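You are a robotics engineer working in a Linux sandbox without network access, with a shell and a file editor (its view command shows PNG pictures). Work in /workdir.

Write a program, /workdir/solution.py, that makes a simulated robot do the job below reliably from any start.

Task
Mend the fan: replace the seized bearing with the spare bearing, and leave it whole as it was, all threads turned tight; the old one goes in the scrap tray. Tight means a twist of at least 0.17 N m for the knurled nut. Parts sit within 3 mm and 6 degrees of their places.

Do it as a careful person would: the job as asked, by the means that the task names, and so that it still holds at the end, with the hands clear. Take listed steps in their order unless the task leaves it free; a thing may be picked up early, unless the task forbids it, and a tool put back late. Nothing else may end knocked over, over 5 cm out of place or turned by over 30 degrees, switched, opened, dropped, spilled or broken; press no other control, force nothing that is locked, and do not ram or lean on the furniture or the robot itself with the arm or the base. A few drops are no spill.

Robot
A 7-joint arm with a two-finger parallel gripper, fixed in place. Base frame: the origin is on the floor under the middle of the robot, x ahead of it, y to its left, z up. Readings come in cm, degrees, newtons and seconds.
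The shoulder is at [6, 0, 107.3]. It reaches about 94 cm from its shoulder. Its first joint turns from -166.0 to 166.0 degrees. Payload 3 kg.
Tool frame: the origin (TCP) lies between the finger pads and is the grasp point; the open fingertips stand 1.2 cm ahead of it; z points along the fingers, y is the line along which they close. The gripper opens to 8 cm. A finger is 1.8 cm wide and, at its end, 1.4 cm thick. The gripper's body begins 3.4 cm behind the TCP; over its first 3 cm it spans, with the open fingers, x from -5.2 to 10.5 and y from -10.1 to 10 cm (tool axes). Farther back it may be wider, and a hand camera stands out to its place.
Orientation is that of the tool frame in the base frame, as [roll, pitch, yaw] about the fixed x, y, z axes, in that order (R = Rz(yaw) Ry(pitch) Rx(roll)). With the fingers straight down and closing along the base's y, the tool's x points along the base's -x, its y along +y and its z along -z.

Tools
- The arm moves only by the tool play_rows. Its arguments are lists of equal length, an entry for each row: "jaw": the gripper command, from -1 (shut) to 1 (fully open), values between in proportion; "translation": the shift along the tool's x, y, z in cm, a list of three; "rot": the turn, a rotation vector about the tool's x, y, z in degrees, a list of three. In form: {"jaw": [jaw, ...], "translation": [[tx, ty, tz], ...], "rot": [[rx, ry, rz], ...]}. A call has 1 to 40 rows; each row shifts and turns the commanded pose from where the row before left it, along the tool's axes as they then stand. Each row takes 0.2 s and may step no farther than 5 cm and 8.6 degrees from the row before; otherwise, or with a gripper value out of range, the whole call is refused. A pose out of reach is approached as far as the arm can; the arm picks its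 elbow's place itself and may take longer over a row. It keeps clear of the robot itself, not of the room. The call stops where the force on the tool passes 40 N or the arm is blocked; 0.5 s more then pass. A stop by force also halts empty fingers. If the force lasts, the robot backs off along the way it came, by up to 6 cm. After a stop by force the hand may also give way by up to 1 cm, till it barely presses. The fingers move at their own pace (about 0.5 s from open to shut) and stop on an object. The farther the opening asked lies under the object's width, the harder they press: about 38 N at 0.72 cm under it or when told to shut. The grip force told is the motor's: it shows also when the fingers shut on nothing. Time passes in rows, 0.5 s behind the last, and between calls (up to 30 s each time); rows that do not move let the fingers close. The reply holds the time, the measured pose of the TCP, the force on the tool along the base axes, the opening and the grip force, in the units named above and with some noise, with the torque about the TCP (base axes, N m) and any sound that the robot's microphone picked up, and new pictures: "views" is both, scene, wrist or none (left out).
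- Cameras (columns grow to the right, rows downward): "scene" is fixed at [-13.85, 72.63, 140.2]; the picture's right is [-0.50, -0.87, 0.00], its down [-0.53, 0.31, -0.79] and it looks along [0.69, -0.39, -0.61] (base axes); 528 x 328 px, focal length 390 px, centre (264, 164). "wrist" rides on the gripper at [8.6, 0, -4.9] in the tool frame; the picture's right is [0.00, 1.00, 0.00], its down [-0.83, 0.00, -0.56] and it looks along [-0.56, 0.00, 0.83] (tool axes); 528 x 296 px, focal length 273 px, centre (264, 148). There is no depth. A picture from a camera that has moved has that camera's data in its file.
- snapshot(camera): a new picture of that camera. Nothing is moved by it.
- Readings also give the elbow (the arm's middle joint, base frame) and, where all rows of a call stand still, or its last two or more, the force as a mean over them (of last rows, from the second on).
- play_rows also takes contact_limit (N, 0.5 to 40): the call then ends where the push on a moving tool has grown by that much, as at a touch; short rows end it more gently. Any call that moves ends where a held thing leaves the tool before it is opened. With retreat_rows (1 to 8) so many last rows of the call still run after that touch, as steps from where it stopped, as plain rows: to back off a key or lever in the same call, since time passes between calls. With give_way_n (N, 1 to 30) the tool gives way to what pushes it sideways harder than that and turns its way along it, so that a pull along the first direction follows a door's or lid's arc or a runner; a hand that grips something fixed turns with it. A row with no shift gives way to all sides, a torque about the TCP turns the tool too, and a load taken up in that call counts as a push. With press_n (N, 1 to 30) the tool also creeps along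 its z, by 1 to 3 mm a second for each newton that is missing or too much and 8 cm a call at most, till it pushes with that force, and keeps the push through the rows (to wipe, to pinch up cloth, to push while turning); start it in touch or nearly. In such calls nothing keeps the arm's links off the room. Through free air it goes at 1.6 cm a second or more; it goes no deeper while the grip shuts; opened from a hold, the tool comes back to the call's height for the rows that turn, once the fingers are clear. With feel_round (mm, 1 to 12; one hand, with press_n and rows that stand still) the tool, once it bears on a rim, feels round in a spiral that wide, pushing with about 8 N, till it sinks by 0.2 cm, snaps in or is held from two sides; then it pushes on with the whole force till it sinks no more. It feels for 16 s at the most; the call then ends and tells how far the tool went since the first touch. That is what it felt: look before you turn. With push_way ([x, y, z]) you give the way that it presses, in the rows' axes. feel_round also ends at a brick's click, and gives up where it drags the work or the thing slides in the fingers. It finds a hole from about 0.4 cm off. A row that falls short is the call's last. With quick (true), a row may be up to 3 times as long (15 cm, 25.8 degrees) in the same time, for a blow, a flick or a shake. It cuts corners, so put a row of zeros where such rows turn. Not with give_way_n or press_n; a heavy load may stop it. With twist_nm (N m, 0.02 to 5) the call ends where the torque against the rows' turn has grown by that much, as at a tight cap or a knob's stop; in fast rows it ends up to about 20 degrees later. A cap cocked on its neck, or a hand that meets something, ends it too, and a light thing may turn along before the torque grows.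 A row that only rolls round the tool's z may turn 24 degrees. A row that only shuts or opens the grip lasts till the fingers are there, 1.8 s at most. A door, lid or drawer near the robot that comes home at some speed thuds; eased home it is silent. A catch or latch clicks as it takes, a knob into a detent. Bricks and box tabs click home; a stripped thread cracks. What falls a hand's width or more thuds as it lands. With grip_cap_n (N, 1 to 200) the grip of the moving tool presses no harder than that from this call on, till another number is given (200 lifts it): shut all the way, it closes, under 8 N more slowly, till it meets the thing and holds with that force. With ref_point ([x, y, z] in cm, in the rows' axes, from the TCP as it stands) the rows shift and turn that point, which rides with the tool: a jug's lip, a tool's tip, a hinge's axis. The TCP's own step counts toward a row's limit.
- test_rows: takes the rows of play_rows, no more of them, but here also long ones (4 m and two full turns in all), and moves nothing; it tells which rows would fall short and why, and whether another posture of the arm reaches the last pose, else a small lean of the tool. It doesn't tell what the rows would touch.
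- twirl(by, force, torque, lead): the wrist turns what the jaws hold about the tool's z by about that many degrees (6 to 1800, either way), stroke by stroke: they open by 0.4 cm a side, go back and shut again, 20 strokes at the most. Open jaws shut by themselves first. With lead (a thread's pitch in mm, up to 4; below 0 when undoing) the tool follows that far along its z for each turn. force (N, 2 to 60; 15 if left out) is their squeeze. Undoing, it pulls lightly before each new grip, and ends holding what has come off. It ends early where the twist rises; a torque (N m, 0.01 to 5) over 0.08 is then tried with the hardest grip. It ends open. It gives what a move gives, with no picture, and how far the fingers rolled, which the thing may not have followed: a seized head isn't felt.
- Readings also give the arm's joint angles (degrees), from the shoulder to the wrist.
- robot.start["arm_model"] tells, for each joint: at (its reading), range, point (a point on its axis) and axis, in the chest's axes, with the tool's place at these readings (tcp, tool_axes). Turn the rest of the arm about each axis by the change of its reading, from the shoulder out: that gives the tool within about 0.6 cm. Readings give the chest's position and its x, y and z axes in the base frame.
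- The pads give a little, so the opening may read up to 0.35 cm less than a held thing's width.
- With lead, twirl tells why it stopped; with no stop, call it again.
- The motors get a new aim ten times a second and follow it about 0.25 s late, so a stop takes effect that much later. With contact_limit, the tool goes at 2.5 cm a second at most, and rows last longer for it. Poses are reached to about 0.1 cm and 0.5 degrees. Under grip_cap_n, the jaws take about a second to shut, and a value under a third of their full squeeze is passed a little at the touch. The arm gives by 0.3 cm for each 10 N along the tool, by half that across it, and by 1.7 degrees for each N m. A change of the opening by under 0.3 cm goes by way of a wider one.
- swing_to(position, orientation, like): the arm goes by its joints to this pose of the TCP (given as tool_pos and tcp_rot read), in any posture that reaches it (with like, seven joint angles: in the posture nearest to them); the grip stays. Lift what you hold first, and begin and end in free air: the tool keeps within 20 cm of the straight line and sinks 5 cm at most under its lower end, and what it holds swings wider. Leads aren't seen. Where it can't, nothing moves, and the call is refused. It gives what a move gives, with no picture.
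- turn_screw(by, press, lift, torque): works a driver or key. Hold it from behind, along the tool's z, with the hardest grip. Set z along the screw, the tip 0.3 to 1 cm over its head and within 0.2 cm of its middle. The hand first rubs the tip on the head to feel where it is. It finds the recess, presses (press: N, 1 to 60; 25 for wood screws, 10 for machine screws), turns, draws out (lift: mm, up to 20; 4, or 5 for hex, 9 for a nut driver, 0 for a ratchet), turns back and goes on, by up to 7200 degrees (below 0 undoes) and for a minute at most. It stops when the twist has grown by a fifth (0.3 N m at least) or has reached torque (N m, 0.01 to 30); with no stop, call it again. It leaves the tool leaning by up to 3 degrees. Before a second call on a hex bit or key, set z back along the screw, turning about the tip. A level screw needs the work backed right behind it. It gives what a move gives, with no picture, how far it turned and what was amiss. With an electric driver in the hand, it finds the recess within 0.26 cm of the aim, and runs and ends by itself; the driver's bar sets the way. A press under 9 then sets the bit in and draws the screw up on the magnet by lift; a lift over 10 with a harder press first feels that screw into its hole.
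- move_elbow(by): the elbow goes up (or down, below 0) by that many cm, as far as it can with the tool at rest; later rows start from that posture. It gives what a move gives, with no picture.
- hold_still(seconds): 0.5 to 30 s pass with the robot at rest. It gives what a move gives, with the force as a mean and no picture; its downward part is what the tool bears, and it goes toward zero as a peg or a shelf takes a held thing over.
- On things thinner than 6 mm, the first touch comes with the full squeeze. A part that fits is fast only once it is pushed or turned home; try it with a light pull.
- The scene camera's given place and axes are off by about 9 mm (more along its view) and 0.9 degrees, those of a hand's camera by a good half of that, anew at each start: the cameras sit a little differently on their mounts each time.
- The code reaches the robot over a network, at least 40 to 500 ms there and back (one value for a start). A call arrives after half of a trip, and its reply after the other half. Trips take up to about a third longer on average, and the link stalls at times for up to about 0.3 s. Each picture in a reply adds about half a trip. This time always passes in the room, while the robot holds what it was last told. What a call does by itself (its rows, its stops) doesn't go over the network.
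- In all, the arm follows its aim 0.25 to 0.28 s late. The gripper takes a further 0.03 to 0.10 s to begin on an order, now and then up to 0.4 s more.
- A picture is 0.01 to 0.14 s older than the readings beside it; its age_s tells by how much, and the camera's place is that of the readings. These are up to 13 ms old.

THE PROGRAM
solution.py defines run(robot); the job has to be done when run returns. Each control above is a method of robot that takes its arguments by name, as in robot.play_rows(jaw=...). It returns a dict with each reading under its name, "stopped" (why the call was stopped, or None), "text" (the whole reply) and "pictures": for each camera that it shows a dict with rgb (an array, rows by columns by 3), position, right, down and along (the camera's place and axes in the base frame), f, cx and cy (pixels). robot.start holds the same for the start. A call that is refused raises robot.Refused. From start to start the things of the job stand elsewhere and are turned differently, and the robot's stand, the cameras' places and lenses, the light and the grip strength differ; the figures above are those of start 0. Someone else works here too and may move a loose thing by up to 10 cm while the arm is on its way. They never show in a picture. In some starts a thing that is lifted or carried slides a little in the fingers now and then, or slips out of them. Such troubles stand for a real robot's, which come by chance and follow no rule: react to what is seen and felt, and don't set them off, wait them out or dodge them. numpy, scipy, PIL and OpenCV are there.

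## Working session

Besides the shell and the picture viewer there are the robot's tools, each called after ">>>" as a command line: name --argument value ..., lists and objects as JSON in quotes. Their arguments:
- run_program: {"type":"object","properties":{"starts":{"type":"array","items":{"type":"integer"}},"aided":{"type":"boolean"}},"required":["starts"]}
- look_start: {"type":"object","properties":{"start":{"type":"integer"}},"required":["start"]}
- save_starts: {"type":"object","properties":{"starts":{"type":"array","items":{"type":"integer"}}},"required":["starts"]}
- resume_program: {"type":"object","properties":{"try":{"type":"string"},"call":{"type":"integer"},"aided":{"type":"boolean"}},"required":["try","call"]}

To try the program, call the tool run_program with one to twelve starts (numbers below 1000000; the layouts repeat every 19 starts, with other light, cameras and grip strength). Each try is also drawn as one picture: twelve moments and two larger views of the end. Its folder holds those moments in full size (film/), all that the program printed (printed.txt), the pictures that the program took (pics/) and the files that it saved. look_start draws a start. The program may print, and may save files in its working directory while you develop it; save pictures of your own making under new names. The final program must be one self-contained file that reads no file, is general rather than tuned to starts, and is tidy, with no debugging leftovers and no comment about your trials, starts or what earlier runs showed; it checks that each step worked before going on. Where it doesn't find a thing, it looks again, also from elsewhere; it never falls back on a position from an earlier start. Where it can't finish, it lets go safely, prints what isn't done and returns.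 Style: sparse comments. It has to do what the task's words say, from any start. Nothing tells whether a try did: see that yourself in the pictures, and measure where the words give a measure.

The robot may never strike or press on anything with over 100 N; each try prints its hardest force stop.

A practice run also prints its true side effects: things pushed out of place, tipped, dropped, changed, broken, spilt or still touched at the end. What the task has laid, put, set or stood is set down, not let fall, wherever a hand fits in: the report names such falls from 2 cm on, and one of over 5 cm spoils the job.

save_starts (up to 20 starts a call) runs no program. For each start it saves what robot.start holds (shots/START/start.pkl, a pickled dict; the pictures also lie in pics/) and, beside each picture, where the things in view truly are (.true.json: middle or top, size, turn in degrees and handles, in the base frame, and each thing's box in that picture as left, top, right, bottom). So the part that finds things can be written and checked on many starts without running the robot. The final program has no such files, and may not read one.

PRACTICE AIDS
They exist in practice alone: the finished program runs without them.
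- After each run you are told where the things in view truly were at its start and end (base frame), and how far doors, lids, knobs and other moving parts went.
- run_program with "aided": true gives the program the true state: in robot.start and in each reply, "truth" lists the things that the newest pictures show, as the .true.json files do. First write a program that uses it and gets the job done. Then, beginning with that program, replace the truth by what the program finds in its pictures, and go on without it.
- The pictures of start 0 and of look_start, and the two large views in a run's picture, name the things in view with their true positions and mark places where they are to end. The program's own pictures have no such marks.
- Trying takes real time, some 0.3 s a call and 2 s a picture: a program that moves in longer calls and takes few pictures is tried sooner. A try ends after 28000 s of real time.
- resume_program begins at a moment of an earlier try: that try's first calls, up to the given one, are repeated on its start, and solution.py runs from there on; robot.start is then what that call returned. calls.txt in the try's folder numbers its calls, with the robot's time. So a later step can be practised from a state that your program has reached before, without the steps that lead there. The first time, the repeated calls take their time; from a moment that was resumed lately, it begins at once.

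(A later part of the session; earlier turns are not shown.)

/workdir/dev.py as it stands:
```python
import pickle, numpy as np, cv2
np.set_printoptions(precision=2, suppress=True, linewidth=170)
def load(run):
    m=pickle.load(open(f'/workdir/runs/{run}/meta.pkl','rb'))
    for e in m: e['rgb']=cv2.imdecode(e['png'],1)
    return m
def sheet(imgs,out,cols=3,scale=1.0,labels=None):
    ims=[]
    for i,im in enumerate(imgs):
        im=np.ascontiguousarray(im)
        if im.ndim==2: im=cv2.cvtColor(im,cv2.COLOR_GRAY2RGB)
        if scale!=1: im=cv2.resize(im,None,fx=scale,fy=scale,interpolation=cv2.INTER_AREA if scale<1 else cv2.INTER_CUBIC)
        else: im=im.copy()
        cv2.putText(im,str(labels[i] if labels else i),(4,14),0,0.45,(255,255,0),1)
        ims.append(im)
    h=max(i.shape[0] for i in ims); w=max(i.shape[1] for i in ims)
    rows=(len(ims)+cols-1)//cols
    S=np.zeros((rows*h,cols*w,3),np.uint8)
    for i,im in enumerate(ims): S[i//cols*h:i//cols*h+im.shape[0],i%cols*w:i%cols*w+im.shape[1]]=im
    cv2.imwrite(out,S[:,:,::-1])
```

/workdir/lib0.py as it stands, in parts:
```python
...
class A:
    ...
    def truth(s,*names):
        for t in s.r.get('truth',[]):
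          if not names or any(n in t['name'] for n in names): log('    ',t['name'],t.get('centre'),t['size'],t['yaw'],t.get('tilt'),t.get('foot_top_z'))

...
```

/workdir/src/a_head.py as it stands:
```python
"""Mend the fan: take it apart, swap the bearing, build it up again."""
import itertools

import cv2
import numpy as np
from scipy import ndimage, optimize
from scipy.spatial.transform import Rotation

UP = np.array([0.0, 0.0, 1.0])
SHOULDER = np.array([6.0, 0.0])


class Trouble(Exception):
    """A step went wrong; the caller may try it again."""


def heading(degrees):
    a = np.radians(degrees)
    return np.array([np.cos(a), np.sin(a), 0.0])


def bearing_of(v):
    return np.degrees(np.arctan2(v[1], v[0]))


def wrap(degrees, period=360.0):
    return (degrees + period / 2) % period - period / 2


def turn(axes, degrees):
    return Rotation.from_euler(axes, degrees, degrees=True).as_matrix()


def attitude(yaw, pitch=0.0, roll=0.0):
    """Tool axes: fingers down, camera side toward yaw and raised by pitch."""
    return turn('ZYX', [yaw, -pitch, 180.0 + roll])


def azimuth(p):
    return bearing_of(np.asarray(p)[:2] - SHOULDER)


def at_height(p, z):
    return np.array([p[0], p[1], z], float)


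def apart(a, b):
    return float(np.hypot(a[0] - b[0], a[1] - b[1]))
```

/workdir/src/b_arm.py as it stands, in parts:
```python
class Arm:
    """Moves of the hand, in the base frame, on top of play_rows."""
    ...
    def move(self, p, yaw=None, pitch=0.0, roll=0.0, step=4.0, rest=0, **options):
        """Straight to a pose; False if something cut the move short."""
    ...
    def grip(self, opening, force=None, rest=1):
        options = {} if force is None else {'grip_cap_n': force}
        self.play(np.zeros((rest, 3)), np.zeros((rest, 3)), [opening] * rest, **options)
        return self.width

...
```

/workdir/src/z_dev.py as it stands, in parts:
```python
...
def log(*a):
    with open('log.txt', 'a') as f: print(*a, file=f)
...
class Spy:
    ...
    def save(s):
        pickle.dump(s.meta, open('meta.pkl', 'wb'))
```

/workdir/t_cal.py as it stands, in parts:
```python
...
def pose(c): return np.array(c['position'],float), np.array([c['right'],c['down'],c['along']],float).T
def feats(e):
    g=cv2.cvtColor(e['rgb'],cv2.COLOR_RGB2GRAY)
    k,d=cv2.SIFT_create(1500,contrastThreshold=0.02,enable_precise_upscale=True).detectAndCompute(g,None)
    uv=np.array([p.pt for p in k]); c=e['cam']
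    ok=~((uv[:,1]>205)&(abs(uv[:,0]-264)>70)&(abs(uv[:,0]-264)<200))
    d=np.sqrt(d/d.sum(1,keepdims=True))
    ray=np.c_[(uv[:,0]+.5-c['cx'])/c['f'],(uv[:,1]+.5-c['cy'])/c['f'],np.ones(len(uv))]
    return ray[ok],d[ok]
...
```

```bash
cd /workdir && python3 -c "
from t_cal import *
np.set_printoptions(precision=3)
for s in (3,5,8):
    m=load(f'018_start{s}')[:14]
    for e in m[::2]:
        R=Rotation.from_euler('xyz',e['reply']['tcp_rot'],degrees=True).as_matrix(); c,r=pose(e['cam'])
        print(s,R.T@(c-e['reply']['tool_pos']),Rotation.from_matrix(R.T@r).as_rotvec(degrees=True),e['reply']['tcp_rot'])
import pickle
for s in range(19):
    r=pickle.load(open(f'shots/{s}/start.pkl','rb')); R=Rotation.from_euler('xyz',r['tcp_rot'],degrees=True).as_matrix(); c,rr=pose(r['pictures']['wrist'])
    print(s,R.T@(c-r['tool_pos']),r['tool_pos'],r['arm_model'].get('tcp'),r['pictures']['wrist']['f'])
"
```

```text
3 [ 8.52 -0.15 -4.94] [-26.768 -26.82   87.073] [-180.0, 0.0, 180.0]
3 [ 8.611 -0.133 -4.897] [-26.848 -26.799  87.065] [-179.7, 11.7, -136.3]
3 [ 8.489 -0.118 -4.936] [-26.837 -26.82   87.091] [-180.0, -0.3, 166.3]
3 [ 8.62  -0.161 -4.979] [-26.747 -26.757  87.088] [175.6, -5.6, -147.3]
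3 [ 8.736 -0.106 -4.9  ] [-26.761 -26.781  87.006] [-161.5, -3.4, -105.3]
3 [ 8.761  0.036 -4.935] [-26.78  -26.766  87.066] [179.9, 0.1, -43.9]
3 [ 8.666 -0.161 -4.951] [-26.726 -26.768  87.087] [179.9, 0.2, -123.8]
5 [ 8.12  0.08 -4.42] [-26.793 -26.884  87.058] [-180.0, 0.0, -180.0]
5 [ 8.102  0.027 -4.365] [-26.763 -26.841  87.077] [-179.8, 11.9, -160.0]
5 [ 8.152  0.096 -4.412] [-26.871 -26.868  87.04 ] [-179.7, -0.2, 166.1]
5 [ 8.141 -0.026 -4.465] [-26.756 -26.846  87.122] [-179.8, -15.0, -143.7]
5 [ 8.124 -0.107 -4.4  ] [-26.667 -26.769  87.095] [-160.0, -4.9, -103.8]
5 [ 8.315 -0.116 -4.447] [-26.689 -26.781  87.116] [179.9, -0.3, -43.8]
5 [ 8.132 -0.089 -4.394] [-26.756 -26.857  87.053] [179.9, 0.1, -123.9]
8 [ 8.72  0.04 -4.95] [-26.835 -26.916  86.975] [180.0, 0.0, -180.0]
8 [ 8.542  0.122 -4.927] [-26.712 -26.876  86.989] [180.0, 11.9, -112.1]
8 [ 8.681  0.06  -4.935] [-26.808 -26.935  87.059] [179.9, -0.1, 177.3]
8 [ 8.606  0.125 -4.923] [-26.696 -26.898  87.074] [178.9, -11.8, -134.6]
8 [ 8.569  0.072 -4.977] [-26.737 -26.844  86.986] [-160.0, -5.2, -92.7]
8 [ 8.48   0.011 -4.915] [-26.716 -26.681  87.094] [-179.9, 0.1, -32.6]
8 [ 8.559  0.101 -4.93 ] [-26.635 -26.889  87.03 ] [179.9, 0.2, -112.3]
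0 [ 8.48  0.01 -4.95] [17.19, 35.3, 104.44] [17.19, 35.29, -2.84] 273.3
1 [ 8.52  0.06 -4.93] [14.24, 38.16, 100.52] [14.24, 38.15, -6.77] 273.3
2 [ 8.69 -0.06 -4.92] [39.95, 39.23, 103.75] [39.94, 39.22, -3.57] 273.3
3 [ 8.52 -0.15 -4.94] [37.96, 30.23, 103.26] [37.96, 30.22, -4.03] 273.3
4 [ 8.54  0.11 -4.93] [40.69, 27.76, 110.87] [40.71, 27.74, 3.58] 273.3
5 [ 8.12  0.08 -4.42] [40.95, 12.78, 102.25] [40.95, 12.79, -5.04] 273.3
6 [ 8.54  0.15 -4.93] [39.22, 39.95, 104.1] [39.2, 39.96, -3.2] 273.3
7 [ 8.49   0.035 -4.94 ] [41.89, 29.74, 110.26] [41.91, 29.73, 2.97] 273.3
8 [ 8.72  0.04 -4.95] [21.6, 38.35, 108.2] [21.59, 38.32, 0.91] 273.3
9 [ 8.51 -0.05 -4.92] [14.07, 38.83, 108.41] [14.07, 38.84, 1.1] 273.3
10 [ 8.57  0.11 -4.93] [42.24, 27.41, 104.05] [42.25, 27.4, -3.24] 273.3
11 [ 8.49 -0.06 -4.94] [37.77, -7.31, 110.81] [37.77, -7.32, 3.53] 273.3
12 [ 8.7   0.07 -4.91] [34.03, 43.22, 109.05] [34.03, 43.24, 1.74] 273.3
13 [ 8.61 -0.09 -4.94] [49.14, -12.37, 101.81] [49.13, -12.37, -5.47] 273.3
14 [ 8.57  0.13 -4.92] [20.99, 34.1, 109.52] [21.02, 34.07, 2.22] 273.3
15 [ 8.57 -0.17 -4.91] [42.52, 34.68, 101.02] [42.54, 34.66, -6.29] 273.3
16 [ 8.64 -0.11 -4.93] [17.35, 40.59, 102.31] [17.36, 40.58, -4.99] 273.3
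17 [ 8.46  0.06 -4.94] [8.96, 39.49, 103.48] [8.95, 39.49, -3.83] 273.3
18 [ 8.64 -0.11 -4.91] [20.1, -34.5, 101.5] [20.08, -34.5, -5.8] 273.3
```

```bash
cd /workdir && cat > t_fing2.py <<'E'
from dev import *
from scipy import optimize
from scipy.spatial.transform import Rotation
D=pickle.load(open('v/fing.pkl','rb'))
W=[8.0,8.03,7.98,8.01,7.97,8.0,7.99,8.01,8.01,7.97]
D=[(x,k,np.r_[8.6,0,-4.93,-26.78,-26.82,87.05] if s!=5 else np.r_[8.6-.563*.62,0,-4.93+.826*.62,-26.78,-26.82,87.05]) for s,(x,k,T) in enumerate(D)]
def proj(P,x,T):
    r=Rotation.from_rotvec(T[3:],degrees=True).as_matrix(); c=T[:3]+r@x[:3]; r=r@Rotation.from_rotvec(x[3:],degrees=True).as_matrix()
    q=(P-c)@r; return q[:,:2]/q[:,2:]*273.3+[264,148]
def res(m,x,k,T,w=8):
    y=w/2+m[4]
    p=proj(np.array([[m[0],-y,m[1]],[m[2],-4.6,m[3]],[m[0],y,m[1]],[m[2],4.6,m[3]]]),x,T)
    return np.r_[p[0,0]-k[0],p[1,1]-k[1],p[2,0]-k[3],p[3,1]-k[4],p[0,1]-k[1]-k[2]] 
for usew in (0,1):
  f=lambda m:np.concatenate([res(m,*d,w=w if usew else 8)*[1,1,1,1,.3] for d,w in zip(D,W)])
  o=optimize.least_squares(f,[0,0.5,.8,1.2,0]); print(o.x); print(f(o.x).reshape(-1,5))
E
python3 t_fing2.py
```

```text
[-0.66  1.07  0.19  1.42  0.01]
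[[ 0.39 -2.42  0.54 -2.24 -0.67]
 [-0.1   2.5   1.02  2.83  0.69]
 [ 0.03  0.71  0.66  1.22  0.53]
 [ 0.35 -1.13  0.41 -0.46 -0.3 ]
 [ 1.38 -0.6  -0.07 -0.21 -0.14]
 [-0.49  1.66 -0.67  2.    0.52]
 [ 0.87 -0.24  0.19 -0.24  0.12]
 [-0.04  0.02  0.75  0.43  0.64]
 [ 0.25  0.85  0.95  1.48  0.01]
 [ 1.12 -3.09 -0.17 -2.44 -1.26]]
[-0.68  1.08  0.19  1.42  0.02]
[[ 0.35 -2.42  0.58 -2.24 -0.67]
 [-0.54  2.5   1.43  2.83  0.69]
 [ 0.26  0.71  0.45  1.22  0.52]
 [ 0.19 -1.13  0.6  -0.46 -0.3 ]
 [ 1.73 -0.6  -0.46 -0.21 -0.14]
 [-0.54  1.66 -0.61  2.    0.53]
 [ 0.96 -0.24  0.11 -0.24  0.13]
 [-0.2   0.02  0.94  0.43  0.63]
 [ 0.11  0.85  1.16  1.48  0.01]
 [ 1.47 -3.09 -0.54 -2.44 -1.25]]
```

```bash
cd /workdir && cat > t_joint.py <<'E'
from t_cal import *
np.set_printoptions(precision=3)
D=pickle.load(open('v/fing.pkl','rb'))
RN=np.array([[0,1,0],[-.8264,0,-.5631],[-.5631,0,.8264]]).T   # camera axes in the tool frame
def prep(es):
    F=[feats(e) for e in es]
    I=[];J=[];A=[];B=[]
    for i,j in itertools.combinations(range(len(es)),2):
        for a,b in cv2.BFMatcher().knnMatch(F[i][1],F[j][1],k=2):
            if a.distance<0.8*b.distance: I.append(i);J.append(j);A.append(F[i][0][a.queryIdx]);B.append(F[j][0][a.trainIdx])
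    I,J,A,B=map(np.array,(I,J,A,B))
    C=np.array([e['reply']['tool_pos'] for e in es]); R=np.array([pose(e['cam'])[1]@RN.T for e in es])
    def res(x,s=slice(None)):
        c=C+R@x[:3]; r=R@RN@Rotation.from_rotvec(x[3:6],degrees=True).as_matrix()
        a=np.einsum('nij,nj->ni',r[I[s]],A[s]); b=np.einsum('nij,nj->ni',r[J[s]],B[s]); t=c[J[s]]-c[I[s]]
        la=np.einsum('nji,nj->ni',r[I[s]],np.cross(t,b)); lb=np.einsum('nji,nj->ni',r[J[s]],np.cross(t,a))
        return 273*np.einsum('ni,ni->n',a,np.cross(t,b))/np.sqrt((la[:,:2]**2).sum(1)+(lb[:,:2]**2).sum(1))
    x=np.array([8.6,0,-4.93,0,0,0])
    for gate,fs in ((15,3),(4,1),(1.5,.3)):
        s=abs(res(x))<gate
        o=optimize.least_squares(lambda x:res(x,s),x,loss='cauchy',f_scale=fs); x=o.x
    return x,np.linalg.cholesky(o.jac.T@o.jac).T/0.3/2.5   # inflated
def fres(m,x,k):
    y=4+m[4]; P=np.array([[m[0],-y,m[1]],[m[2],-4.6,m[3]],[m[0],y,m[1]],[m[2],4.6,m[3]]])
    q=(P-x[:3])@(RN@Rotation.from_rotvec(x[3:],degrees=True).as_matrix()); p=q[:,:2]/q[:,2:]*273.3+[264,148]
    return np.r_[p[0,0]-k[0],p[1,1]-k[1],p[2,0]-k[3],p[3,1]-k[4],.2*(p[0,1]-k[1]-k[2])]/0.3
M=[load(f'018_start{s}')[:14] for s in range(10)]
e=M[4][8]; print('RN check',Rotation.from_euler('xyz',e['reply']['tcp_rot'],degrees=True).as_matrix().T@pose(e['cam'])[1])
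P=[prep(m) for m in M]
def f(z): return np.concatenate([np.r_[P[s][1]@(z[5+6*s:11+6*s]-P[s][0]),fres(z[:5],z[5+6*s:11+6*s],D[s][1])] for s in range(10)])
o=optimize.least_squares(f,np.r_[-.66,1.07,.19,1.42,0,np.concatenate([p[0] for p in P])])
m=o.x[:5]; print('model',m,np.sqrt(np.diag(np.linalg.inv(o.jac.T@o.jac)))[:5]); X=o.x[5:].reshape(10,6)
print(f(o.x).reshape(10,-1)[:,6:]*.3)
for s in range(10):
    print(s,X[s],'BA-only',P[s][0]-X[s])
    for sub in ((0,1,2,3,11,12,13),(2,4,10,11,12,13)):
        x,L=prep([M[s][i] for i in sub])
        x2=optimize.least_squares(lambda z:np.r_[L@(z-x),fres(m,z,D[s][1])],x).x
        print('    ',x2-X[s])
pickle.dump(X,open('v/X.pkl','wb'))
E
python3 t_joint.py
```

```text
RN check [[ 0.001 -0.827 -0.563]
 [ 1.     0.001 -0.001]
 [ 0.001 -0.563  0.827]]
model [-0.681  1.124  0.498  1.238  0.018] [0.125 0.081 0.225 0.168 0.053]
[[-0.184 -0.287  0.277 -0.203 -0.036]
 [ 0.065  0.083  0.11   0.152  0.007]
 [ 0.046 -0.099  0.066  0.238  0.061]
 [-0.006 -0.332  0.144  0.244 -0.043]
 [ 0.316 -0.021 -0.072  0.127  0.029]
 [ 0.059  0.044 -0.093  0.124  0.074]
 [ 0.096  0.02  -0.185  0.003  0.18 ]
 [ 0.056 -0.085  0.037  0.106  0.21 ]
 [ 0.064 -0.117  0.208  0.19  -0.167]
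 [ 0.109 -0.447  0.088  0.302 -0.295]]
0 [ 8.467  0.081 -4.634  0.062 -0.351  0.073] BA-only [-0.05  -0.013 -0.065  0.05   0.006  0.003]
     [ 0.014 -0.001 -0.002 -0.005 -0.003  0.003]
     [ 0.027  0.005  0.008 -0.086 -0.015  0.036]
1 [ 9.195 -0.389 -5.621  0.188  0.341  0.546] BA-only [ 0.011 -0.006  0.095 -0.009  0.004  0.001]
     [-0.009 -0.001 -0.007  0.033  0.013 -0.005]
     [-0.002  0.015 -0.003 -0.005 -0.039  0.053]
2 [ 9.163  0.264 -4.57  -0.313 -0.017  0.2  ] BA-only [ 0.012 -0.015  0.102 -0.002  0.017 -0.006]
     [ 0.002 -0.002  0.001 -0.023  0.014 -0.007]
     [-0.002  0.019 -0.005  0.014 -0.048  0.082]
3 [ 8.892  0.469 -5.    -0.328  0.188 -0.529] BA-only [-0.023 -0.042 -0.043  0.018  0.05  -0.018]
     [-0.001  0.017 -0.011  0.056 -0.049  0.053]
     [ 0.004  0.003 -0.012  0.052 -0.003 -0.001]
4 [ 8.511 -0.291 -4.661  0.229 -0.553 -0.222] BA-only [ 0.027 -0.028 -0.034 -0.025  0.033 -0.006]
     [-0.021  0.006  0.004  0.044 -0.007  0.016]
     [-0.01   0.024 -0.008  0.072 -0.068  0.082]
5 [ 9.498  0.371 -5.817  0.31   0.133  0.54 ] BA-only [ 0.029  0.017  0.039 -0.029 -0.012 -0.003]
     [-0.009  0.008  0.006 -0.013 -0.039  0.019]
     [-0.009 -0.006  0.     0.011  0.012 -0.027]
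6 [ 8.919  0.175 -5.236 -0.281 -0.297 -0.375] BA-only [ 0.022  0.011 -0.012 -0.017 -0.011  0.001]
     [-0.016 -0.012  0.006  0.022  0.038 -0.026]
     [-0.01   0.015 -0.006  0.059 -0.043  0.086]
7 [ 8.184  0.353 -3.744 -0.27   0.158 -0.014] BA-only [ 0.007 -0.045  0.04  -0.013  0.047 -0.008]
     [-0.027  0.026 -0.003  0.086 -0.125  0.084]
     [ 0.     0.015  0.003 -0.02  -0.054  0.051]
8 [ 7.659  0.704 -4.273 -0.064 -0.005  0.254] BA-only [ 0.001 -0.036  0.009 -0.001  0.039 -0.003]
     [ 0.002  0.008 -0.001 -0.008 -0.021  0.008]
     [-0.001  0.01  -0.002  0.003 -0.025  0.031]
9 [ 8.603 -0.17  -4.732 -0.276 -0.289 -0.758] BA-only [-0.017 -0.024 -0.053  0.013  0.026 -0.007]
     [ 0.005  0.014  0.002 -0.006 -0.044  0.04 ]
     [ 0.006  0.024  0.01  -0.045 -0.062  0.096]
```

```bash
cd /workdir && cat > exp.py <<'E'
def run(robot):
    robot=Spy(robot); a=Arm(robot)
    J=lambda:log('   J',a.reply['joint angles'],a.reply['elbow'])
    J()
    a.move(at_height(a.p,120)); J()
    robot.tag='sweep'
    azs=[-45,0,45,90]
    if azimuth(a.p)>22: azs.reverse()
    for az in azs:
        while abs(az-azimuth(a.p))>50:
            m=azimuth(a.p)+np.sign(az-azimuth(a.p))*45
            a.move(at_height(SHOULDER,122)+38*heading(m),m+180,6)
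        a.move(at_height(SHOULDER,122)+38*heading(az),az+180,6,rest=1,views='wrist'); J()
    fan=np.array(robot.truth['fan impeller']['centre'])
    az=azimuth(fan)
    while abs(az-azimuth(a.p))>50:
        m=azimuth(a.p)+np.sign(az-azimuth(a.p))*45
        a.move(at_height(SHOULDER,118)+42*heading(m),m+180,0)
    robot.tag='fan'
    for dy in (-75,0,75):
        a.move(at_height(fan,104)+4*heading(az+180+dy),az+180+dy,rest=1,views='wrist'); J()
    robot.tag='hub'
    a.move(at_height(fan,96),az+180,rest=1,views='wrist'); J()
    a.move(at_height(fan,88),az+180,contact_limit=5)
    a.grip(0,200,rest=3); log('GRIP',a.reply['grasp_force'],a.width)
    a.grip(8)
    a.move(at_height(fan,96),az+180)
    robot.save()
E
cat src/a_head.py src/b_arm.py src/z_dev.py exp.py > solution.py
```

```text
(no output)
```

>>> run_program --starts '[0,1,2,3,4,5,6,7,8,9]' --aided true

```text
start 0: the program ran to its end; ended at 35 s after 14 calls; force stops 0; side effects: none; picture: runs/019_start0/film.png
truly, at the start (base frame, cm): exhaust fan motor middle [55.0, 31.8, 80.3], turned 10.0 degrees; end shield middle [55.3, 30.0, 81.5], turned 10.0 degrees; spare bearing middle [46.1, 45.2, 74.4], turned 171.0 degrees; knurled nut middle [50.1, 29.1, 81.4], turned 10.0 degrees; fan impeller middle [55.3, 30.0, 86.2], turned 10.0 degrees; tray top [32.5, 60.8, 74.4], turned -45.0 degrees; scrap tray middle [32.5, 60.8, 75.2], turned -45.0 degrees
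truly, at the end (base frame, cm): exhaust fan motor middle [55.0, 31.8, 80.3], turned 10.0 degrees; end shield middle [55.3, 30.0, 81.5], turned 10.0 degrees; spare bearing middle [46.1, 45.2, 74.4], turned 171.0 degrees; knurled nut middle [50.1, 29.1, 81.4], turned 10.0 degrees; fan impeller middle [55.3, 30.0, 86.2], turned 10.0 degrees; tray top [32.5, 60.8, 74.4], turned -45.0 degrees; fan leaflet middle [65.2, 57.4, 87.3], turned -49.0 degrees; scrap tray middle [32.5, 60.8, 75.2], turned -45.0 degrees

start 1: the program ran to its end; ended at 42 s after 15 calls; force stops 0; side effects: none; picture: runs/019_start1/film.png
truly, at the start (base frame, cm): exhaust fan motor middle [28.0, 51.4, 80.3], turned -79.0 degrees; end shield middle [26.2, 51.1, 81.5], turned -79.0 degrees; spare bearing middle [48.8, 38.1, 74.4], turned 22.0 degrees; knurled nut middle [25.2, 56.3, 81.4], turned -79.0 degrees; knurled nut middle [27.2, 45.9, 81.4], turned -79.0 degrees; fan impeller middle [26.2, 51.1, 86.2], turned -79.0 degrees; tray top [0.0, 56.0, 74.4], turned 0.0 degrees; scrap tray middle [0.0, 56.0, 75.2], turned 0.0 degrees; fan leaflet middle [32.1, 74.4, 87.3], turned 6.0 degrees
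truly, at the end (base frame, cm): exhaust fan motor middle [28.0, 51.4, 80.3], turned -79.0 degrees; end shield middle [26.2, 51.1, 81.5], turned -79.0 degrees; spare bearing middle [48.8, 38.1, 74.4], turned 22.0 degrees; knurled nut middle [25.2, 56.3, 81.4], turned -79.0 degrees; knurled nut middle [27.2, 45.9, 81.4], turned -79.0 degrees; fan impeller middle [26.2, 51.1, 86.2], turned -79.0 degrees; tray top [0.0, 56.0, 74.4], turned 0.0 degrees; fan leaflet middle [32.1, 74.4, 87.3], turned 6.0 degrees; scrap tray middle [0.0, 56.0, 75.2], turned 0.0 degrees

start 2: the program ran to its end; ended at 42 s after 15 calls; force stops 0; side effects: none; picture: runs/019_start2/film.png
truly, at the start (base frame, cm): exhaust fan motor middle [36.4, 56.1, 80.3], turned 10.0 degrees; end shield middle [36.7, 54.3, 81.5], turned 10.0 degrees; spare bearing middle [33.9, 69.5, 74.4], turned 27.0 degrees; knurled nut middle [31.5, 53.4, 81.4], turned 10.0 degrees; knurled nut middle [41.9, 55.3, 81.4], turned 10.0 degrees; fan impeller middle [36.7, 54.3, 86.2], turned 10.0 degrees; tray top [10.0, 66.0, 74.4], turned 0.0 degrees
truly, at the end (base frame, cm): exhaust fan motor middle [36.4, 56.1, 80.3], turned 10.0 degrees; end shield middle [36.7, 54.3, 81.5], turned 10.0 degrees; spare bearing middle [33.9, 69.5, 74.4], turned 27.0 degrees; knurled nut middle [31.5, 53.4, 81.4], turned 10.0 degrees; knurled nut middle [41.9, 55.3, 81.4], turned 10.0 degrees; fan impeller middle [36.7, 54.3, 86.2], turned 10.0 degrees; tray top [10.0, 66.0, 74.4], turned 0.0 degrees; fan leaflet middle [32.7, 84.9, 87.3], turned -2.0 degrees; scrap tray middle [10.0, 66.0, 75.2], turned 0.0 degrees

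start 3: the program ran to its end; ended at 37 s after 15 calls; force stops 0; side effects: none; picture: runs/019_start3/film.png
truly, at the start (base frame, cm): exhaust fan motor middle [42.0, 50.8, 80.3], turned -115.0 degrees; end shield middle [40.3, 51.5, 81.5], turned -115.0 degrees; spare bearing middle [63.7, 27.7, 74.4], turned 96.0 degrees; knurled nut middle [42.6, 56.4, 81.4], turned -115.0 degrees; knurled nut middle [38.1, 46.7, 81.4], turned -115.0 degrees; fan impeller middle [40.3, 51.5, 86.2], turned -115.0 degrees; tray top [32.5, 74.9, 74.4], turned -45.0 degrees
truly, at the end (base frame, cm): exhaust fan motor middle [42.0, 50.8, 80.3], turned -115.0 degrees; end shield middle [40.3, 51.5, 81.5], turned -115.0 degrees; spare bearing middle [63.7, 27.7, 74.4], turned 96.0 degrees; knurled nut middle [42.5, 56.4, 81.4], turned -115.0 degrees; knurled nut middle [38.1, 46.7, 81.4], turned -115.0 degrees; fan impeller middle [40.3, 51.5, 86.2], turned -115.0 degrees; tray top [32.5, 74.9, 74.4], turned -45.0 degrees; scrap tray middle [32.5, 74.9, 75.2], turned -45.0 degrees; fan leaflet middle [69.7, 64.3, 87.3], turned -35.0 degrees

start 4: the program ran to its end; ended at 39 s after 16 calls; force stops 0; side effects: none; picture: runs/019_start4/film.png
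truly, at the start (base frame, cm): exhaust fan motor middle [30.5, 57.2, 80.3], turned 22.0 degrees; end shield middle [31.1, 55.5, 81.5], turned 22.0 degrees; spare bearing middle [43.4, 34.5, 74.4], turned 2.0 degrees; knurled nut middle [26.2, 53.6, 81.4], turned 22.0 degrees; fan impeller middle [31.1, 55.5, 86.2], turned 22.0 degrees; tray top [10.0, 56.0, 74.4], turned 0.0 degrees
truly, at the end (base frame, cm): exhaust fan motor middle [30.5, 57.2, 80.3], turned 22.0 degrees; end shield middle [31.1, 55.5, 81.5], turned 22.0 degrees; spare bearing middle [43.4, 34.5, 74.4], turned 2.0 degrees; knurled nut middle [26.2, 53.6, 81.4], turned 22.0 degrees; knurled nut middle [36.1, 57.5, 81.4], turned 22.0 degrees; fan impeller middle [31.1, 55.5, 86.2], turned 22.0 degrees; tray top [10.0, 56.0, 74.4], turned 0.0 degrees; fan leaflet middle [41.1, 78.8, 87.3], turned 0.0 degrees; scrap tray middle [10.0, 56.0, 75.2], turned 0.0 degrees

start 5: the program ran to its end; ended at 40 s after 14 calls; force stops 0; side effects: none; picture: runs/019_start5/film.png
truly, at the start (base frame, cm): exhaust fan motor middle [30.2, 38.7, 80.3], turned 19.0 degrees; end shield middle [30.8, 36.9, 81.5], turned 19.0 degrees; spare bearing middle [16.8, 52.1, 74.4], turned 19.0 degrees; knurled nut middle [25.8, 35.2, 81.4], turned 19.0 degrees; fan impeller middle [30.8, 36.9, 86.2], turned 19.0 degrees; tray top [0.0, 51.0, 74.4], turned 0.0 degrees
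truly, at the end (base frame, cm): exhaust fan motor middle [30.2, 38.6, 80.3], turned 19.0 degrees; end shield middle [30.8, 36.9, 81.5], turned 19.0 degrees; spare bearing middle [16.8, 52.1, 74.4], turned 19.0 degrees; knurled nut middle [25.8, 35.2, 81.4], turned 19.0 degrees; knurled nut middle [35.8, 38.6, 81.4], turned 19.0 degrees; fan impeller middle [30.8, 36.9, 86.2], turned 19.0 degrees; tray top [0.0, 51.0, 74.4], turned 0.0 degrees; fan leaflet middle [42.2, 69.8, 87.3], turned 7.0 degrees; scrap tray middle [0.0, 51.0, 75.2], turned 0.0 degrees

start 6: the program ran to its end; ended at 39 s after 15 calls; force stops 0; side effects: none; picture: runs/019_start6/film.png
truly, at the start (base frame, cm): exhaust fan motor middle [28.7, 52.2, 80.3], turned 18.0 degrees; end shield middle [29.3, 50.5, 81.5], turned 18.0 degrees; spare bearing middle [45.6, 60.1, 74.4], turned 102.0 degrees; knurled nut middle [34.3, 52.1, 81.4], turned 18.0 degrees; fan impeller middle [29.3, 50.5, 86.2], turned 18.0 degrees; tray top [5.0, 61.0, 74.4], turned 0.0 degrees; fan leaflet middle [41.2, 77.0, 87.3], turned 2.0 degrees
truly, at the end (base frame, cm): exhaust fan motor middle [28.7, 52.3, 80.3], turned 18.0 degrees; end shield middle [29.3, 50.5, 81.5], turned 18.0 degrees; spare bearing middle [45.6, 60.1, 74.4], turned 102.0 degrees; knurled nut middle [24.2, 48.9, 81.4], turned 18.0 degrees; knurled nut middle [34.3, 52.1, 81.4], turned 18.0 degrees; fan impeller middle [29.3, 50.5, 86.2], turned 18.0 degrees; tray top [5.0, 61.0, 74.4], turned 0.0 degrees; fan leaflet middle [41.2, 77.0, 87.3], turned 2.0 degrees; scrap tray middle [5.0, 61.0, 75.2], turned 0.0 degrees

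start 7: the program ran to its end; ended at 44 s after 16 calls; force stops 0; side effects: none; picture: runs/019_start7/film.png
truly, at the start (base frame, cm): exhaust fan motor middle [23.2, 52.0, 80.3], turned -58.0 degrees; end shield middle [21.6, 51.1, 81.5], turned -58.0 degrees; spare bearing middle [44.2, 52.6, 74.4], turned -169.0 degrees; knurled nut middle [18.8, 55.6, 81.4], turned -58.0 degrees; fan impeller middle [21.6, 51.1, 86.2], turned -58.0 degrees; tray top [0.0, 61.0, 74.4], turned 0.0 degrees
truly, at the end (base frame, cm): exhaust fan motor middle [23.2, 52.0, 80.3], turned -58.0 degrees; end shield middle [21.6, 51.1, 81.5], turned -58.0 degrees; spare bearing middle [44.2, 52.6, 74.4], turned -169.0 degrees; knurled nut middle [18.9, 55.6, 81.4], turned -58.0 degrees; fan impeller middle [21.6, 51.1, 86.2], turned -58.0 degrees; tray top [0.0, 61.0, 74.4], turned 0.0 degrees; scrap tray middle [0.0, 61.0, 75.2], turned 0.0 degrees; fan leaflet middle [27.8, 81.7, 87.3], turned -2.0 degrees

start 8: the program ran to its end; ended at 39 s after 15 calls; force stops 0; side effects: none; picture: runs/019_start8/film.png
truly, at the start (base frame, cm): exhaust fan motor middle [25.9, 48.9, 80.3], turned -9.0 degrees; end shield middle [25.6, 47.1, 81.5], turned -9.0 degrees; spare bearing middle [29.3, 61.0, 74.4], turned -13.0 degrees; knurled nut middle [20.4, 47.9, 81.4], turned -9.0 degrees; knurled nut middle [30.9, 46.3, 81.4], turned -9.0 degrees; fan impeller middle [25.6, 47.1, 86.2], turned -9.0 degrees; tray top [5.0, 56.0, 74.4], turned 0.0 degrees; scrap tray middle [5.0, 56.0, 75.2], turned 0.0 degrees
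truly, at the end (base frame, cm): exhaust fan motor middle [25.9, 48.8, 80.3], turned -9.0 degrees; end shield middle [25.6, 47.1, 81.5], turned -9.0 degrees; spare bearing middle [29.3, 61.0, 74.4], turned -13.0 degrees; knurled nut middle [20.4, 47.9, 81.4], turned -9.0 degrees; knurled nut middle [30.9, 46.3, 81.4], turned -9.0 degrees; fan impeller middle [25.6, 47.1, 86.2], turned -9.0 degrees; tray top [5.0, 56.0, 74.4], turned 0.0 degrees; scrap tray middle [5.0, 56.0, 75.2], turned 0.0 degrees; fan leaflet middle [35.9, 75.4, 87.3], turned 0.0 degrees

start 9: the program ran to its end; ended at 37 s after 15 calls; force stops 0; side effects: none; picture: runs/019_start9/film.png
truly, at the start (base frame, cm): exhaust fan motor middle [40.6, 48.2, 80.3], turned -17.0 degrees; end shield middle [40.1, 46.5, 81.5], turned -17.0 degrees; spare bearing middle [54.1, 34.8, 74.4], turned -68.0 degrees; knurled nut middle [35.0, 48.0, 81.4], turned -17.0 degrees; fan impeller middle [40.1, 46.5, 86.2], turned -17.0 degrees; tray top [5.0, 51.0, 74.4], turned 0.0 degrees; scrap tray middle [5.0, 51.0, 75.2], turned 0.0 degrees
truly, at the end (base frame, cm): exhaust fan motor middle [40.6, 48.2, 80.3], turned -17.0 degrees; end shield middle [40.1, 46.5, 81.5], turned -17.0 degrees; spare bearing middle [54.1, 34.8, 74.4], turned -68.0 degrees; knurled nut middle [35.0, 48.1, 81.4], turned -17.0 degrees; knurled nut middle [45.2, 45.0, 81.4], turned -17.0 degrees; fan impeller middle [40.0, 46.5, 86.2], turned -17.0 degrees; tray top [5.0, 51.0, 74.4], turned 0.0 degrees; fan leaflet middle [46.9, 71.9, 87.3], turned 6.0 degrees; scrap tray middle [5.0, 51.0, 75.2], turned 0.0 degrees
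```

>>> run_program --starts '[10,11,12,13,14,15,16,17,18]' --aided true

```text
start 10: the program ran to its end; ended at 42 s after 16 calls; force stops 0; side effects: none; picture: runs/020_start10/film.png
truly, at the start (base frame, cm): exhaust fan motor middle [30.6, 56.0, 80.3], turned -39.0 degrees; end shield middle [29.5, 54.6, 81.5], turned -39.0 degrees; spare bearing middle [61.2, 54.3, 74.4], turned 11.0 degrees; knurled nut middle [25.4, 57.9, 81.4], turned -39.0 degrees; knurled nut middle [33.7, 51.3, 81.4], turned -39.0 degrees; fan impeller middle [29.5, 54.6, 86.2], turned -39.0 degrees; tray top [5.0, 61.0, 74.4], turned 0.0 degrees
truly, at the end (base frame, cm): exhaust fan motor middle [30.6, 56.0, 80.3], turned -39.0 degrees; end shield middle [29.5, 54.6, 81.5], turned -39.0 degrees; spare bearing middle [61.2, 54.3, 74.4], turned 11.0 degrees; knurled nut middle [25.4, 57.9, 81.4], turned -39.0 degrees; knurled nut middle [33.7, 51.3, 81.4], turned -39.0 degrees; fan impeller middle [29.5, 54.6, 86.2], turned -39.0 degrees; tray top [5.0, 61.0, 74.4], turned 0.0 degrees; scrap tray middle [5.0, 61.0, 75.2], turned 0.0 degrees; fan leaflet middle [45.2, 81.9, 87.3], turned 5.0 degrees

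start 11: the program ran to its end; ended at 38 s after 15 calls; force stops 0; side effects: none; picture: runs/020_start11/film.png
truly, at the start (base frame, cm): exhaust fan motor middle [53.2, -31.4, 80.3], turned -94.0 degrees; end shield middle [51.4, -31.2, 81.5], turned -94.0 degrees; spare bearing middle [34.8, -27.2, 74.4], turned 13.0 degrees; knurled nut middle [51.8, -26.0, 81.4], turned -94.0 degrees; knurled nut middle [51.0, -36.5, 81.4], turned -94.0 degrees; fan impeller middle [51.4, -31.2, 86.2], turned -94.0 degrees; tray top [51.0, 5.0, 74.4], turned -90.0 degrees; scrap tray middle [51.0, 5.0, 75.2], turned -90.0 degrees
truly, at the end (base frame, cm): exhaust fan motor middle [53.2, -31.4, 80.3], turned -94.0 degrees; end shield middle [51.4, -31.2, 81.5], turned -94.0 degrees; spare bearing middle [34.8, -27.2, 74.4], turned 13.0 degrees; knurled nut middle [51.8, -25.9, 81.4], turned -94.0 degrees; knurled nut middle [51.0, -36.5, 81.4], turned -94.0 degrees; fan impeller middle [51.4, -31.2, 86.2], turned -94.0 degrees; tray top [51.0, 5.0, 74.4], turned -90.0 degrees; fan leaflet middle [74.1, -30.4, 87.3], turned -90.0 degrees; scrap tray middle [51.0, 5.0, 75.2], turned -90.0 degrees

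start 12: the program ran to its end; ended at 41 s after 15 calls; force stops 0; side effects: none; picture: runs/020_start12/film.png
truly, at the start (base frame, cm): exhaust fan motor middle [27.9, 45.8, 80.3], turned 8.0 degrees; end shield middle [28.1, 44.0, 81.5], turned 8.0 degrees; spare bearing middle [41.1, 58.5, 74.4], turned 21.0 degrees; knurled nut middle [22.9, 43.3, 81.4], turned 8.0 degrees; knurled nut middle [33.4, 44.8, 81.4], turned 8.0 degrees; fan impeller middle [28.1, 44.0, 86.2], turned 8.0 degrees; tray top [0.0, 56.0, 74.4], turned 0.0 degrees; fan leaflet middle [31.4, 77.9, 87.3], turned 0.0 degrees
truly, at the end (base frame, cm): exhaust fan motor middle [27.8, 45.8, 80.3], turned 8.0 degrees; end shield middle [28.1, 44.1, 81.5], turned 8.0 degrees; spare bearing middle [41.1, 58.5, 74.4], turned 21.0 degrees; knurled nut middle [22.8, 43.3, 81.4], turned 8.0 degrees; knurled nut middle [33.3, 44.8, 81.4], turned 8.0 degrees; fan impeller middle [28.1, 44.0, 86.2], turned 8.0 degrees; tray top [0.0, 56.0, 74.4], turned 0.0 degrees; fan leaflet middle [31.4, 77.9, 87.3], turned 0.0 degrees; scrap tray middle [0.0, 56.0, 75.2], turned 0.0 degrees

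start 13: the program ran to its end; ended at 37 s after 14 calls; force stops 0; side effects: none; picture: runs/020_start13/film.png
truly, at the start (base frame, cm): exhaust fan motor middle [51.8, 31.5, 80.3], turned -6.0 degrees; end shield middle [51.6, 29.7, 81.5], turned -6.0 degrees; spare bearing middle [70.3, 13.5, 74.4], turned 157.0 degrees; knurled nut middle [46.3, 30.2, 81.4], turned -6.0 degrees; fan impeller middle [51.6, 29.7, 86.2], turned -6.0 degrees; tray top [39.6, 60.8, 74.4], turned -45.0 degrees
truly, at the end (base frame, cm): exhaust fan motor middle [51.8, 31.5, 80.3], turned -6.0 degrees; end shield middle [51.6, 29.7, 81.5], turned -6.0 degrees; spare bearing middle [70.3, 13.5, 74.4], turned 157.0 degrees; knurled nut middle [46.3, 30.2, 81.4], turned -6.0 degrees; knurled nut middle [56.9, 29.2, 81.4], turned -6.0 degrees; fan impeller middle [51.6, 29.7, 86.2], turned -6.0 degrees; tray top [39.6, 60.8, 74.4], turned -45.0 degrees; fan leaflet middle [71.5, 56.9, 87.3], turned -48.0 degrees; scrap tray middle [39.6, 60.8, 75.2], turned -45.0 degrees

start 14: the program ran to its end; ended at 42 s after 15 calls; force stops 0; side effects: none; picture: runs/020_start14/film.png
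truly, at the start (base frame, cm): exhaust fan motor middle [38.7, 71.5, 80.3], turned -30.0 degrees; end shield middle [37.8, 69.9, 81.5], turned -30.0 degrees; spare bearing middle [60.2, 54.5, 74.4], turned -162.0 degrees; knurled nut middle [42.4, 67.3, 81.4], turned -30.0 degrees; fan impeller middle [37.8, 69.9, 86.2], turned -30.0 degrees; tray top [10.0, 76.0, 74.4], turned 0.0 degrees
truly, at the end (base frame, cm): exhaust fan motor middle [38.7, 71.5, 80.3], turned -30.0 degrees; end shield middle [37.8, 69.9, 81.5], turned -30.0 degrees; spare bearing middle [60.2, 54.5, 74.4], turned -162.0 degrees; knurled nut middle [33.2, 72.5, 81.4], turned -30.0 degrees; knurled nut middle [42.4, 67.3, 81.4], turned -30.0 degrees; fan impeller middle [37.8, 69.9, 86.2], turned -30.0 degrees; tray top [10.0, 76.0, 74.4], turned 0.0 degrees; fan leaflet middle [51.9, 97.8, 87.3], turned -1.0 degrees; scrap tray middle [10.0, 76.0, 75.2], turned 0.0 degrees

start 15: the program ran to its end; ended at 40 s after 15 calls; force stops 0; side effects: none; picture: runs/020_start15/film.png
truly, at the start (base frame, cm): exhaust fan motor middle [38.1, 52.2, 80.3], turned 16.0 degrees; end shield middle [38.6, 50.4, 81.5], turned 16.0 degrees; spare bearing middle [21.9, 35.9, 74.4], turned 88.0 degrees; knurled nut middle [33.5, 49.0, 81.4], turned 16.0 degrees; knurled nut middle [43.7, 51.9, 81.4], turned 16.0 degrees; fan impeller middle [38.6, 50.4, 86.2], turned 16.0 degrees; tray top [0.0, 51.0, 74.4], turned 0.0 degrees; fan leaflet middle [28.2, 73.3, 87.3], turned 1.0 degrees
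truly, at the end (base frame, cm): exhaust fan motor middle [38.1, 52.2, 80.3], turned 16.0 degrees; end shield middle [38.6, 50.4, 81.5], turned 16.0 degrees; spare bearing middle [21.9, 35.9, 74.4], turned 88.0 degrees; knurled nut middle [33.5, 49.0, 81.4], turned 16.0 degrees; knurled nut middle [43.7, 51.9, 81.4], turned 16.0 degrees; fan impeller middle [38.6, 50.4, 86.2], turned 16.0 degrees; tray top [0.0, 51.0, 74.4], turned 0.0 degrees; fan leaflet middle [28.2, 73.3, 87.3], turned 1.0 degrees; scrap tray middle [0.0, 51.0, 75.2], turned 0.0 degrees

start 16: the program ran to its end; ended at 43 s after 15 calls; force stops 0; side effects: none; picture: runs/020_start16/film.png
truly, at the start (base frame, cm): exhaust fan motor middle [16.3, 51.7, 80.3], turned -10.0 degrees; end shield middle [15.9, 49.9, 81.5], turned -10.0 degrees; spare bearing middle [56.3, 52.8, 74.4], turned -167.0 degrees; knurled nut middle [10.7, 50.9, 81.4], turned -10.0 degrees; knurled nut middle [21.2, 49.0, 81.4], turned -10.0 degrees; fan impeller middle [15.9, 49.9, 86.2], turned -10.0 degrees; tray top [0.0, 61.0, 74.4], turned 0.0 degrees; scrap tray middle [0.0, 61.0, 75.2], turned 0.0 degrees
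truly, at the end (base frame, cm): exhaust fan motor middle [16.3, 51.7, 80.3], turned -10.0 degrees; end shield middle [16.0, 49.9, 81.5], turned -10.0 degrees; spare bearing middle [56.3, 52.8, 74.4], turned -167.0 degrees; knurled nut middle [10.7, 50.9, 81.4], turned -10.0 degrees; knurled nut middle [21.2, 49.0, 81.4], turned -10.0 degrees; fan impeller middle [16.0, 49.9, 86.2], turned -10.0 degrees; tray top [0.0, 61.0, 74.4], turned 0.0 degrees; scrap tray middle [0.0, 61.0, 75.2], turned 0.0 degrees; fan leaflet middle [44.6, 79.0, 87.3], turned 5.0 degrees

start 17: the program ran to its end; ended at 38 s after 15 calls; force stops 0; side effects: none; picture: runs/020_start17/film.png
truly, at the start (base frame, cm): exhaust fan motor middle [32.0, 54.5, 80.3], turned -16.0 degrees; end shield middle [31.5, 52.8, 81.5], turned -16.0 degrees; spare bearing middle [51.0, 47.6, 74.4], turned -160.0 degrees; knurled nut middle [26.4, 54.2, 81.4], turned -16.0 degrees; fan impeller middle [31.5, 52.8, 86.2], turned -16.0 degrees; tray top [18.4, 75.0, 74.4], turned -45.0 degrees
truly, at the end (base frame, cm): exhaust fan motor middle [32.0, 54.5, 80.3], turned -16.0 degrees; end shield middle [31.5, 52.8, 81.5], turned -16.0 degrees; spare bearing middle [51.0, 47.6, 74.4], turned -160.0 degrees; knurled nut middle [26.4, 54.2, 81.4], turned -16.0 degrees; knurled nut middle [36.6, 51.4, 81.4], turned -16.0 degrees; fan impeller middle [31.5, 52.8, 86.2], turned -16.0 degrees; tray top [18.4, 75.0, 74.4], turned -45.0 degrees; fan leaflet middle [49.5, 72.4, 87.3], turned -50.0 degrees; scrap tray middle [18.4, 75.0, 75.2], turned -45.0 degrees

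start 18: the program ran to its end; ended at 41 s after 15 calls; force stops 0; side effects: none; picture: runs/020_start18/film.png
truly, at the start (base frame, cm): exhaust fan motor middle [39.5, -20.1, 80.3], turned -122.0 degrees; end shield middle [37.9, -19.1, 81.5], turned -122.0 degrees; spare bearing middle [36.7, -34.3, 74.4], turned 63.0 degrees; knurled nut middle [40.8, -14.6, 81.4], turned -122.0 degrees; knurled nut middle [35.1, -23.6, 81.4], turned -122.0 degrees; fan impeller middle [37.9, -19.1, 86.2], turned -122.0 degrees; tray top [51.0, 5.0, 74.4], turned -90.0 degrees
truly, at the end (base frame, cm): exhaust fan motor middle [39.5, -20.1, 80.3], turned -122.0 degrees; end shield middle [38.0, -19.1, 81.5], turned -122.0 degrees; spare bearing middle [36.7, -34.3, 74.4], turned 63.0 degrees; knurled nut middle [40.8, -14.6, 81.4], turned -122.0 degrees; knurled nut middle [35.2, -23.6, 81.4], turned -122.0 degrees; fan impeller middle [37.9, -19.1, 86.2], turned -122.0 degrees; tray top [51.0, 5.0, 74.4], turned -90.0 degrees; fan leaflet middle [68.8, -25.7, 87.3], turned -105.0 degrees; scrap tray middle [51.0, 5.0, 75.2], turned -90.0 degrees
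```

```bash
cd /workdir && grep -h GRIP runs/019*/log.txt runs/020*/log.txt | tr '\n' ';'; echo; grep -c "reach" runs/019*/log.txt runs/020*/log.txt | grep -v ':0'; grep " J" runs/019_start1/log.txt runs/020_start14/log.txt | cut -d: -f2
cat >> dev.py <<'E'
SURV=[f'019_start{s}' for s in range(10)]+[f'020_start{s}' for s in range(10,19)]
E
python3 -c "
from dev import *
ims=[]
for s in (11,14,16):
    m=load(SURV[s]); ims+=[e['rgb'] for e in m[1:9]]
sheet(ims,'v/a.png',4,0.75)"
```

```text
GRIP 37.9 3.69;GRIP 43.4 3.66;GRIP 43.8 3.66;GRIP 46.9 3.66;GRIP 43.1 3.69;GRIP 39.6 3.68;GRIP 46.6 3.68;GRIP 42.5 3.68;GRIP 48.4 3.63;GRIP 43.5 3.68;GRIP 43.5 3.63;GRIP 48.1 3.66;GRIP 46.7 3.66;GRIP 49.3 3.69;GRIP 45.8 3.66;GRIP 40.8 3.66;GRIP 46.9 3.68;GRIP 42.7 3.65;GRIP 40.9 3.68;
   J [76.3, -22.5, 1.6, 152.6, 0.8, 49.9, 77.2] [4.48, -4.27, 139.62]
   J [75.2, -30.7, 2.0, 129.9, 1.1, 80.7, 76.7] [3.7, -8.66, 138.69]
   J [96.3, -28.2, -5.0, 123.7, -1.9, 90.4, 2.1] [7.28, -7.52, 138.99]
   J [76.5, -31.4, -23.6, 123.3, -11.3, 92.0, 11.9] [6.93, -10.43, 138.2]
   J [55.8, -39.7, -39.4, 122.5, -21.3, 95.8, 23.4] [1.51, -15.64, 135.8]
   J [28.8, -52.6, -47.0, 121.2, -32.3, 103.1, 35.3] [-10.13, -15.72, 130.76]
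   J [84.5, 0.7, -12.0, 122.2, 0.3, 57.1, 79.0] [8.2, 7.94, 138.88]
   J [80.9, -4.7, -12.3, 128.8, -1.0, 55.8, 0.6] [8.41, 5.11, 139.64]
   J [77.5, 0.6, -13.2, 122.6, 0.1, 56.7, -79.1] [9.66, 7.8, 138.99]
   J [84.8, 8.7, -16.5, 125.5, 3.5, 46.3, -2.4] [9.45, 12.37, 137.24]
   J [65.5, -32.4, 0.6, 146.6, 0.4, 65.9, 65.9] [1.71, -8.94, 138.52]
   J [65.5, -33.9, 0.5, 132.2, 0.3, 81.6, 65.8] [1.54, -9.63, 137.98]
   J [90.6, -28.1, -0.5, 123.9, -0.2, 90.3, 0.3] [6.14, -7.68, 139.08]
   J [70.7, -30.4, -19.5, 123.5, -8.9, 91.3, 9.4] [5.29, -9.74, 138.65]
   J [49.5, -37.1, -35.6, 122.9, -18.4, 94.5, 20.4] [0.4, -13.77, 136.31]
   J [24.5, -48.1, -45.6, 121.2, -29.1, 101.0, 31.9] [-9.53, -13.47, 132.68]
   J [78.3, 44.4, -16.9, 58.7, 12.0, 78.3, 73.0] [14.02, 26.71, 124.31]
   J [70.7, 35.3, -7.3, 72.3, 4.4, 72.7, -2.3] [15.53, 22.97, 128.27]
   J [59.4, 43.6, 5.3, 58.3, -3.6, 78.1, -76.4] [19.35, 24.16, 124.52]
   J [69.7, 48.5, -6.8, 61.8, 5.3, 70.0, -2.0] [17.04, 26.94, 122.29]
```

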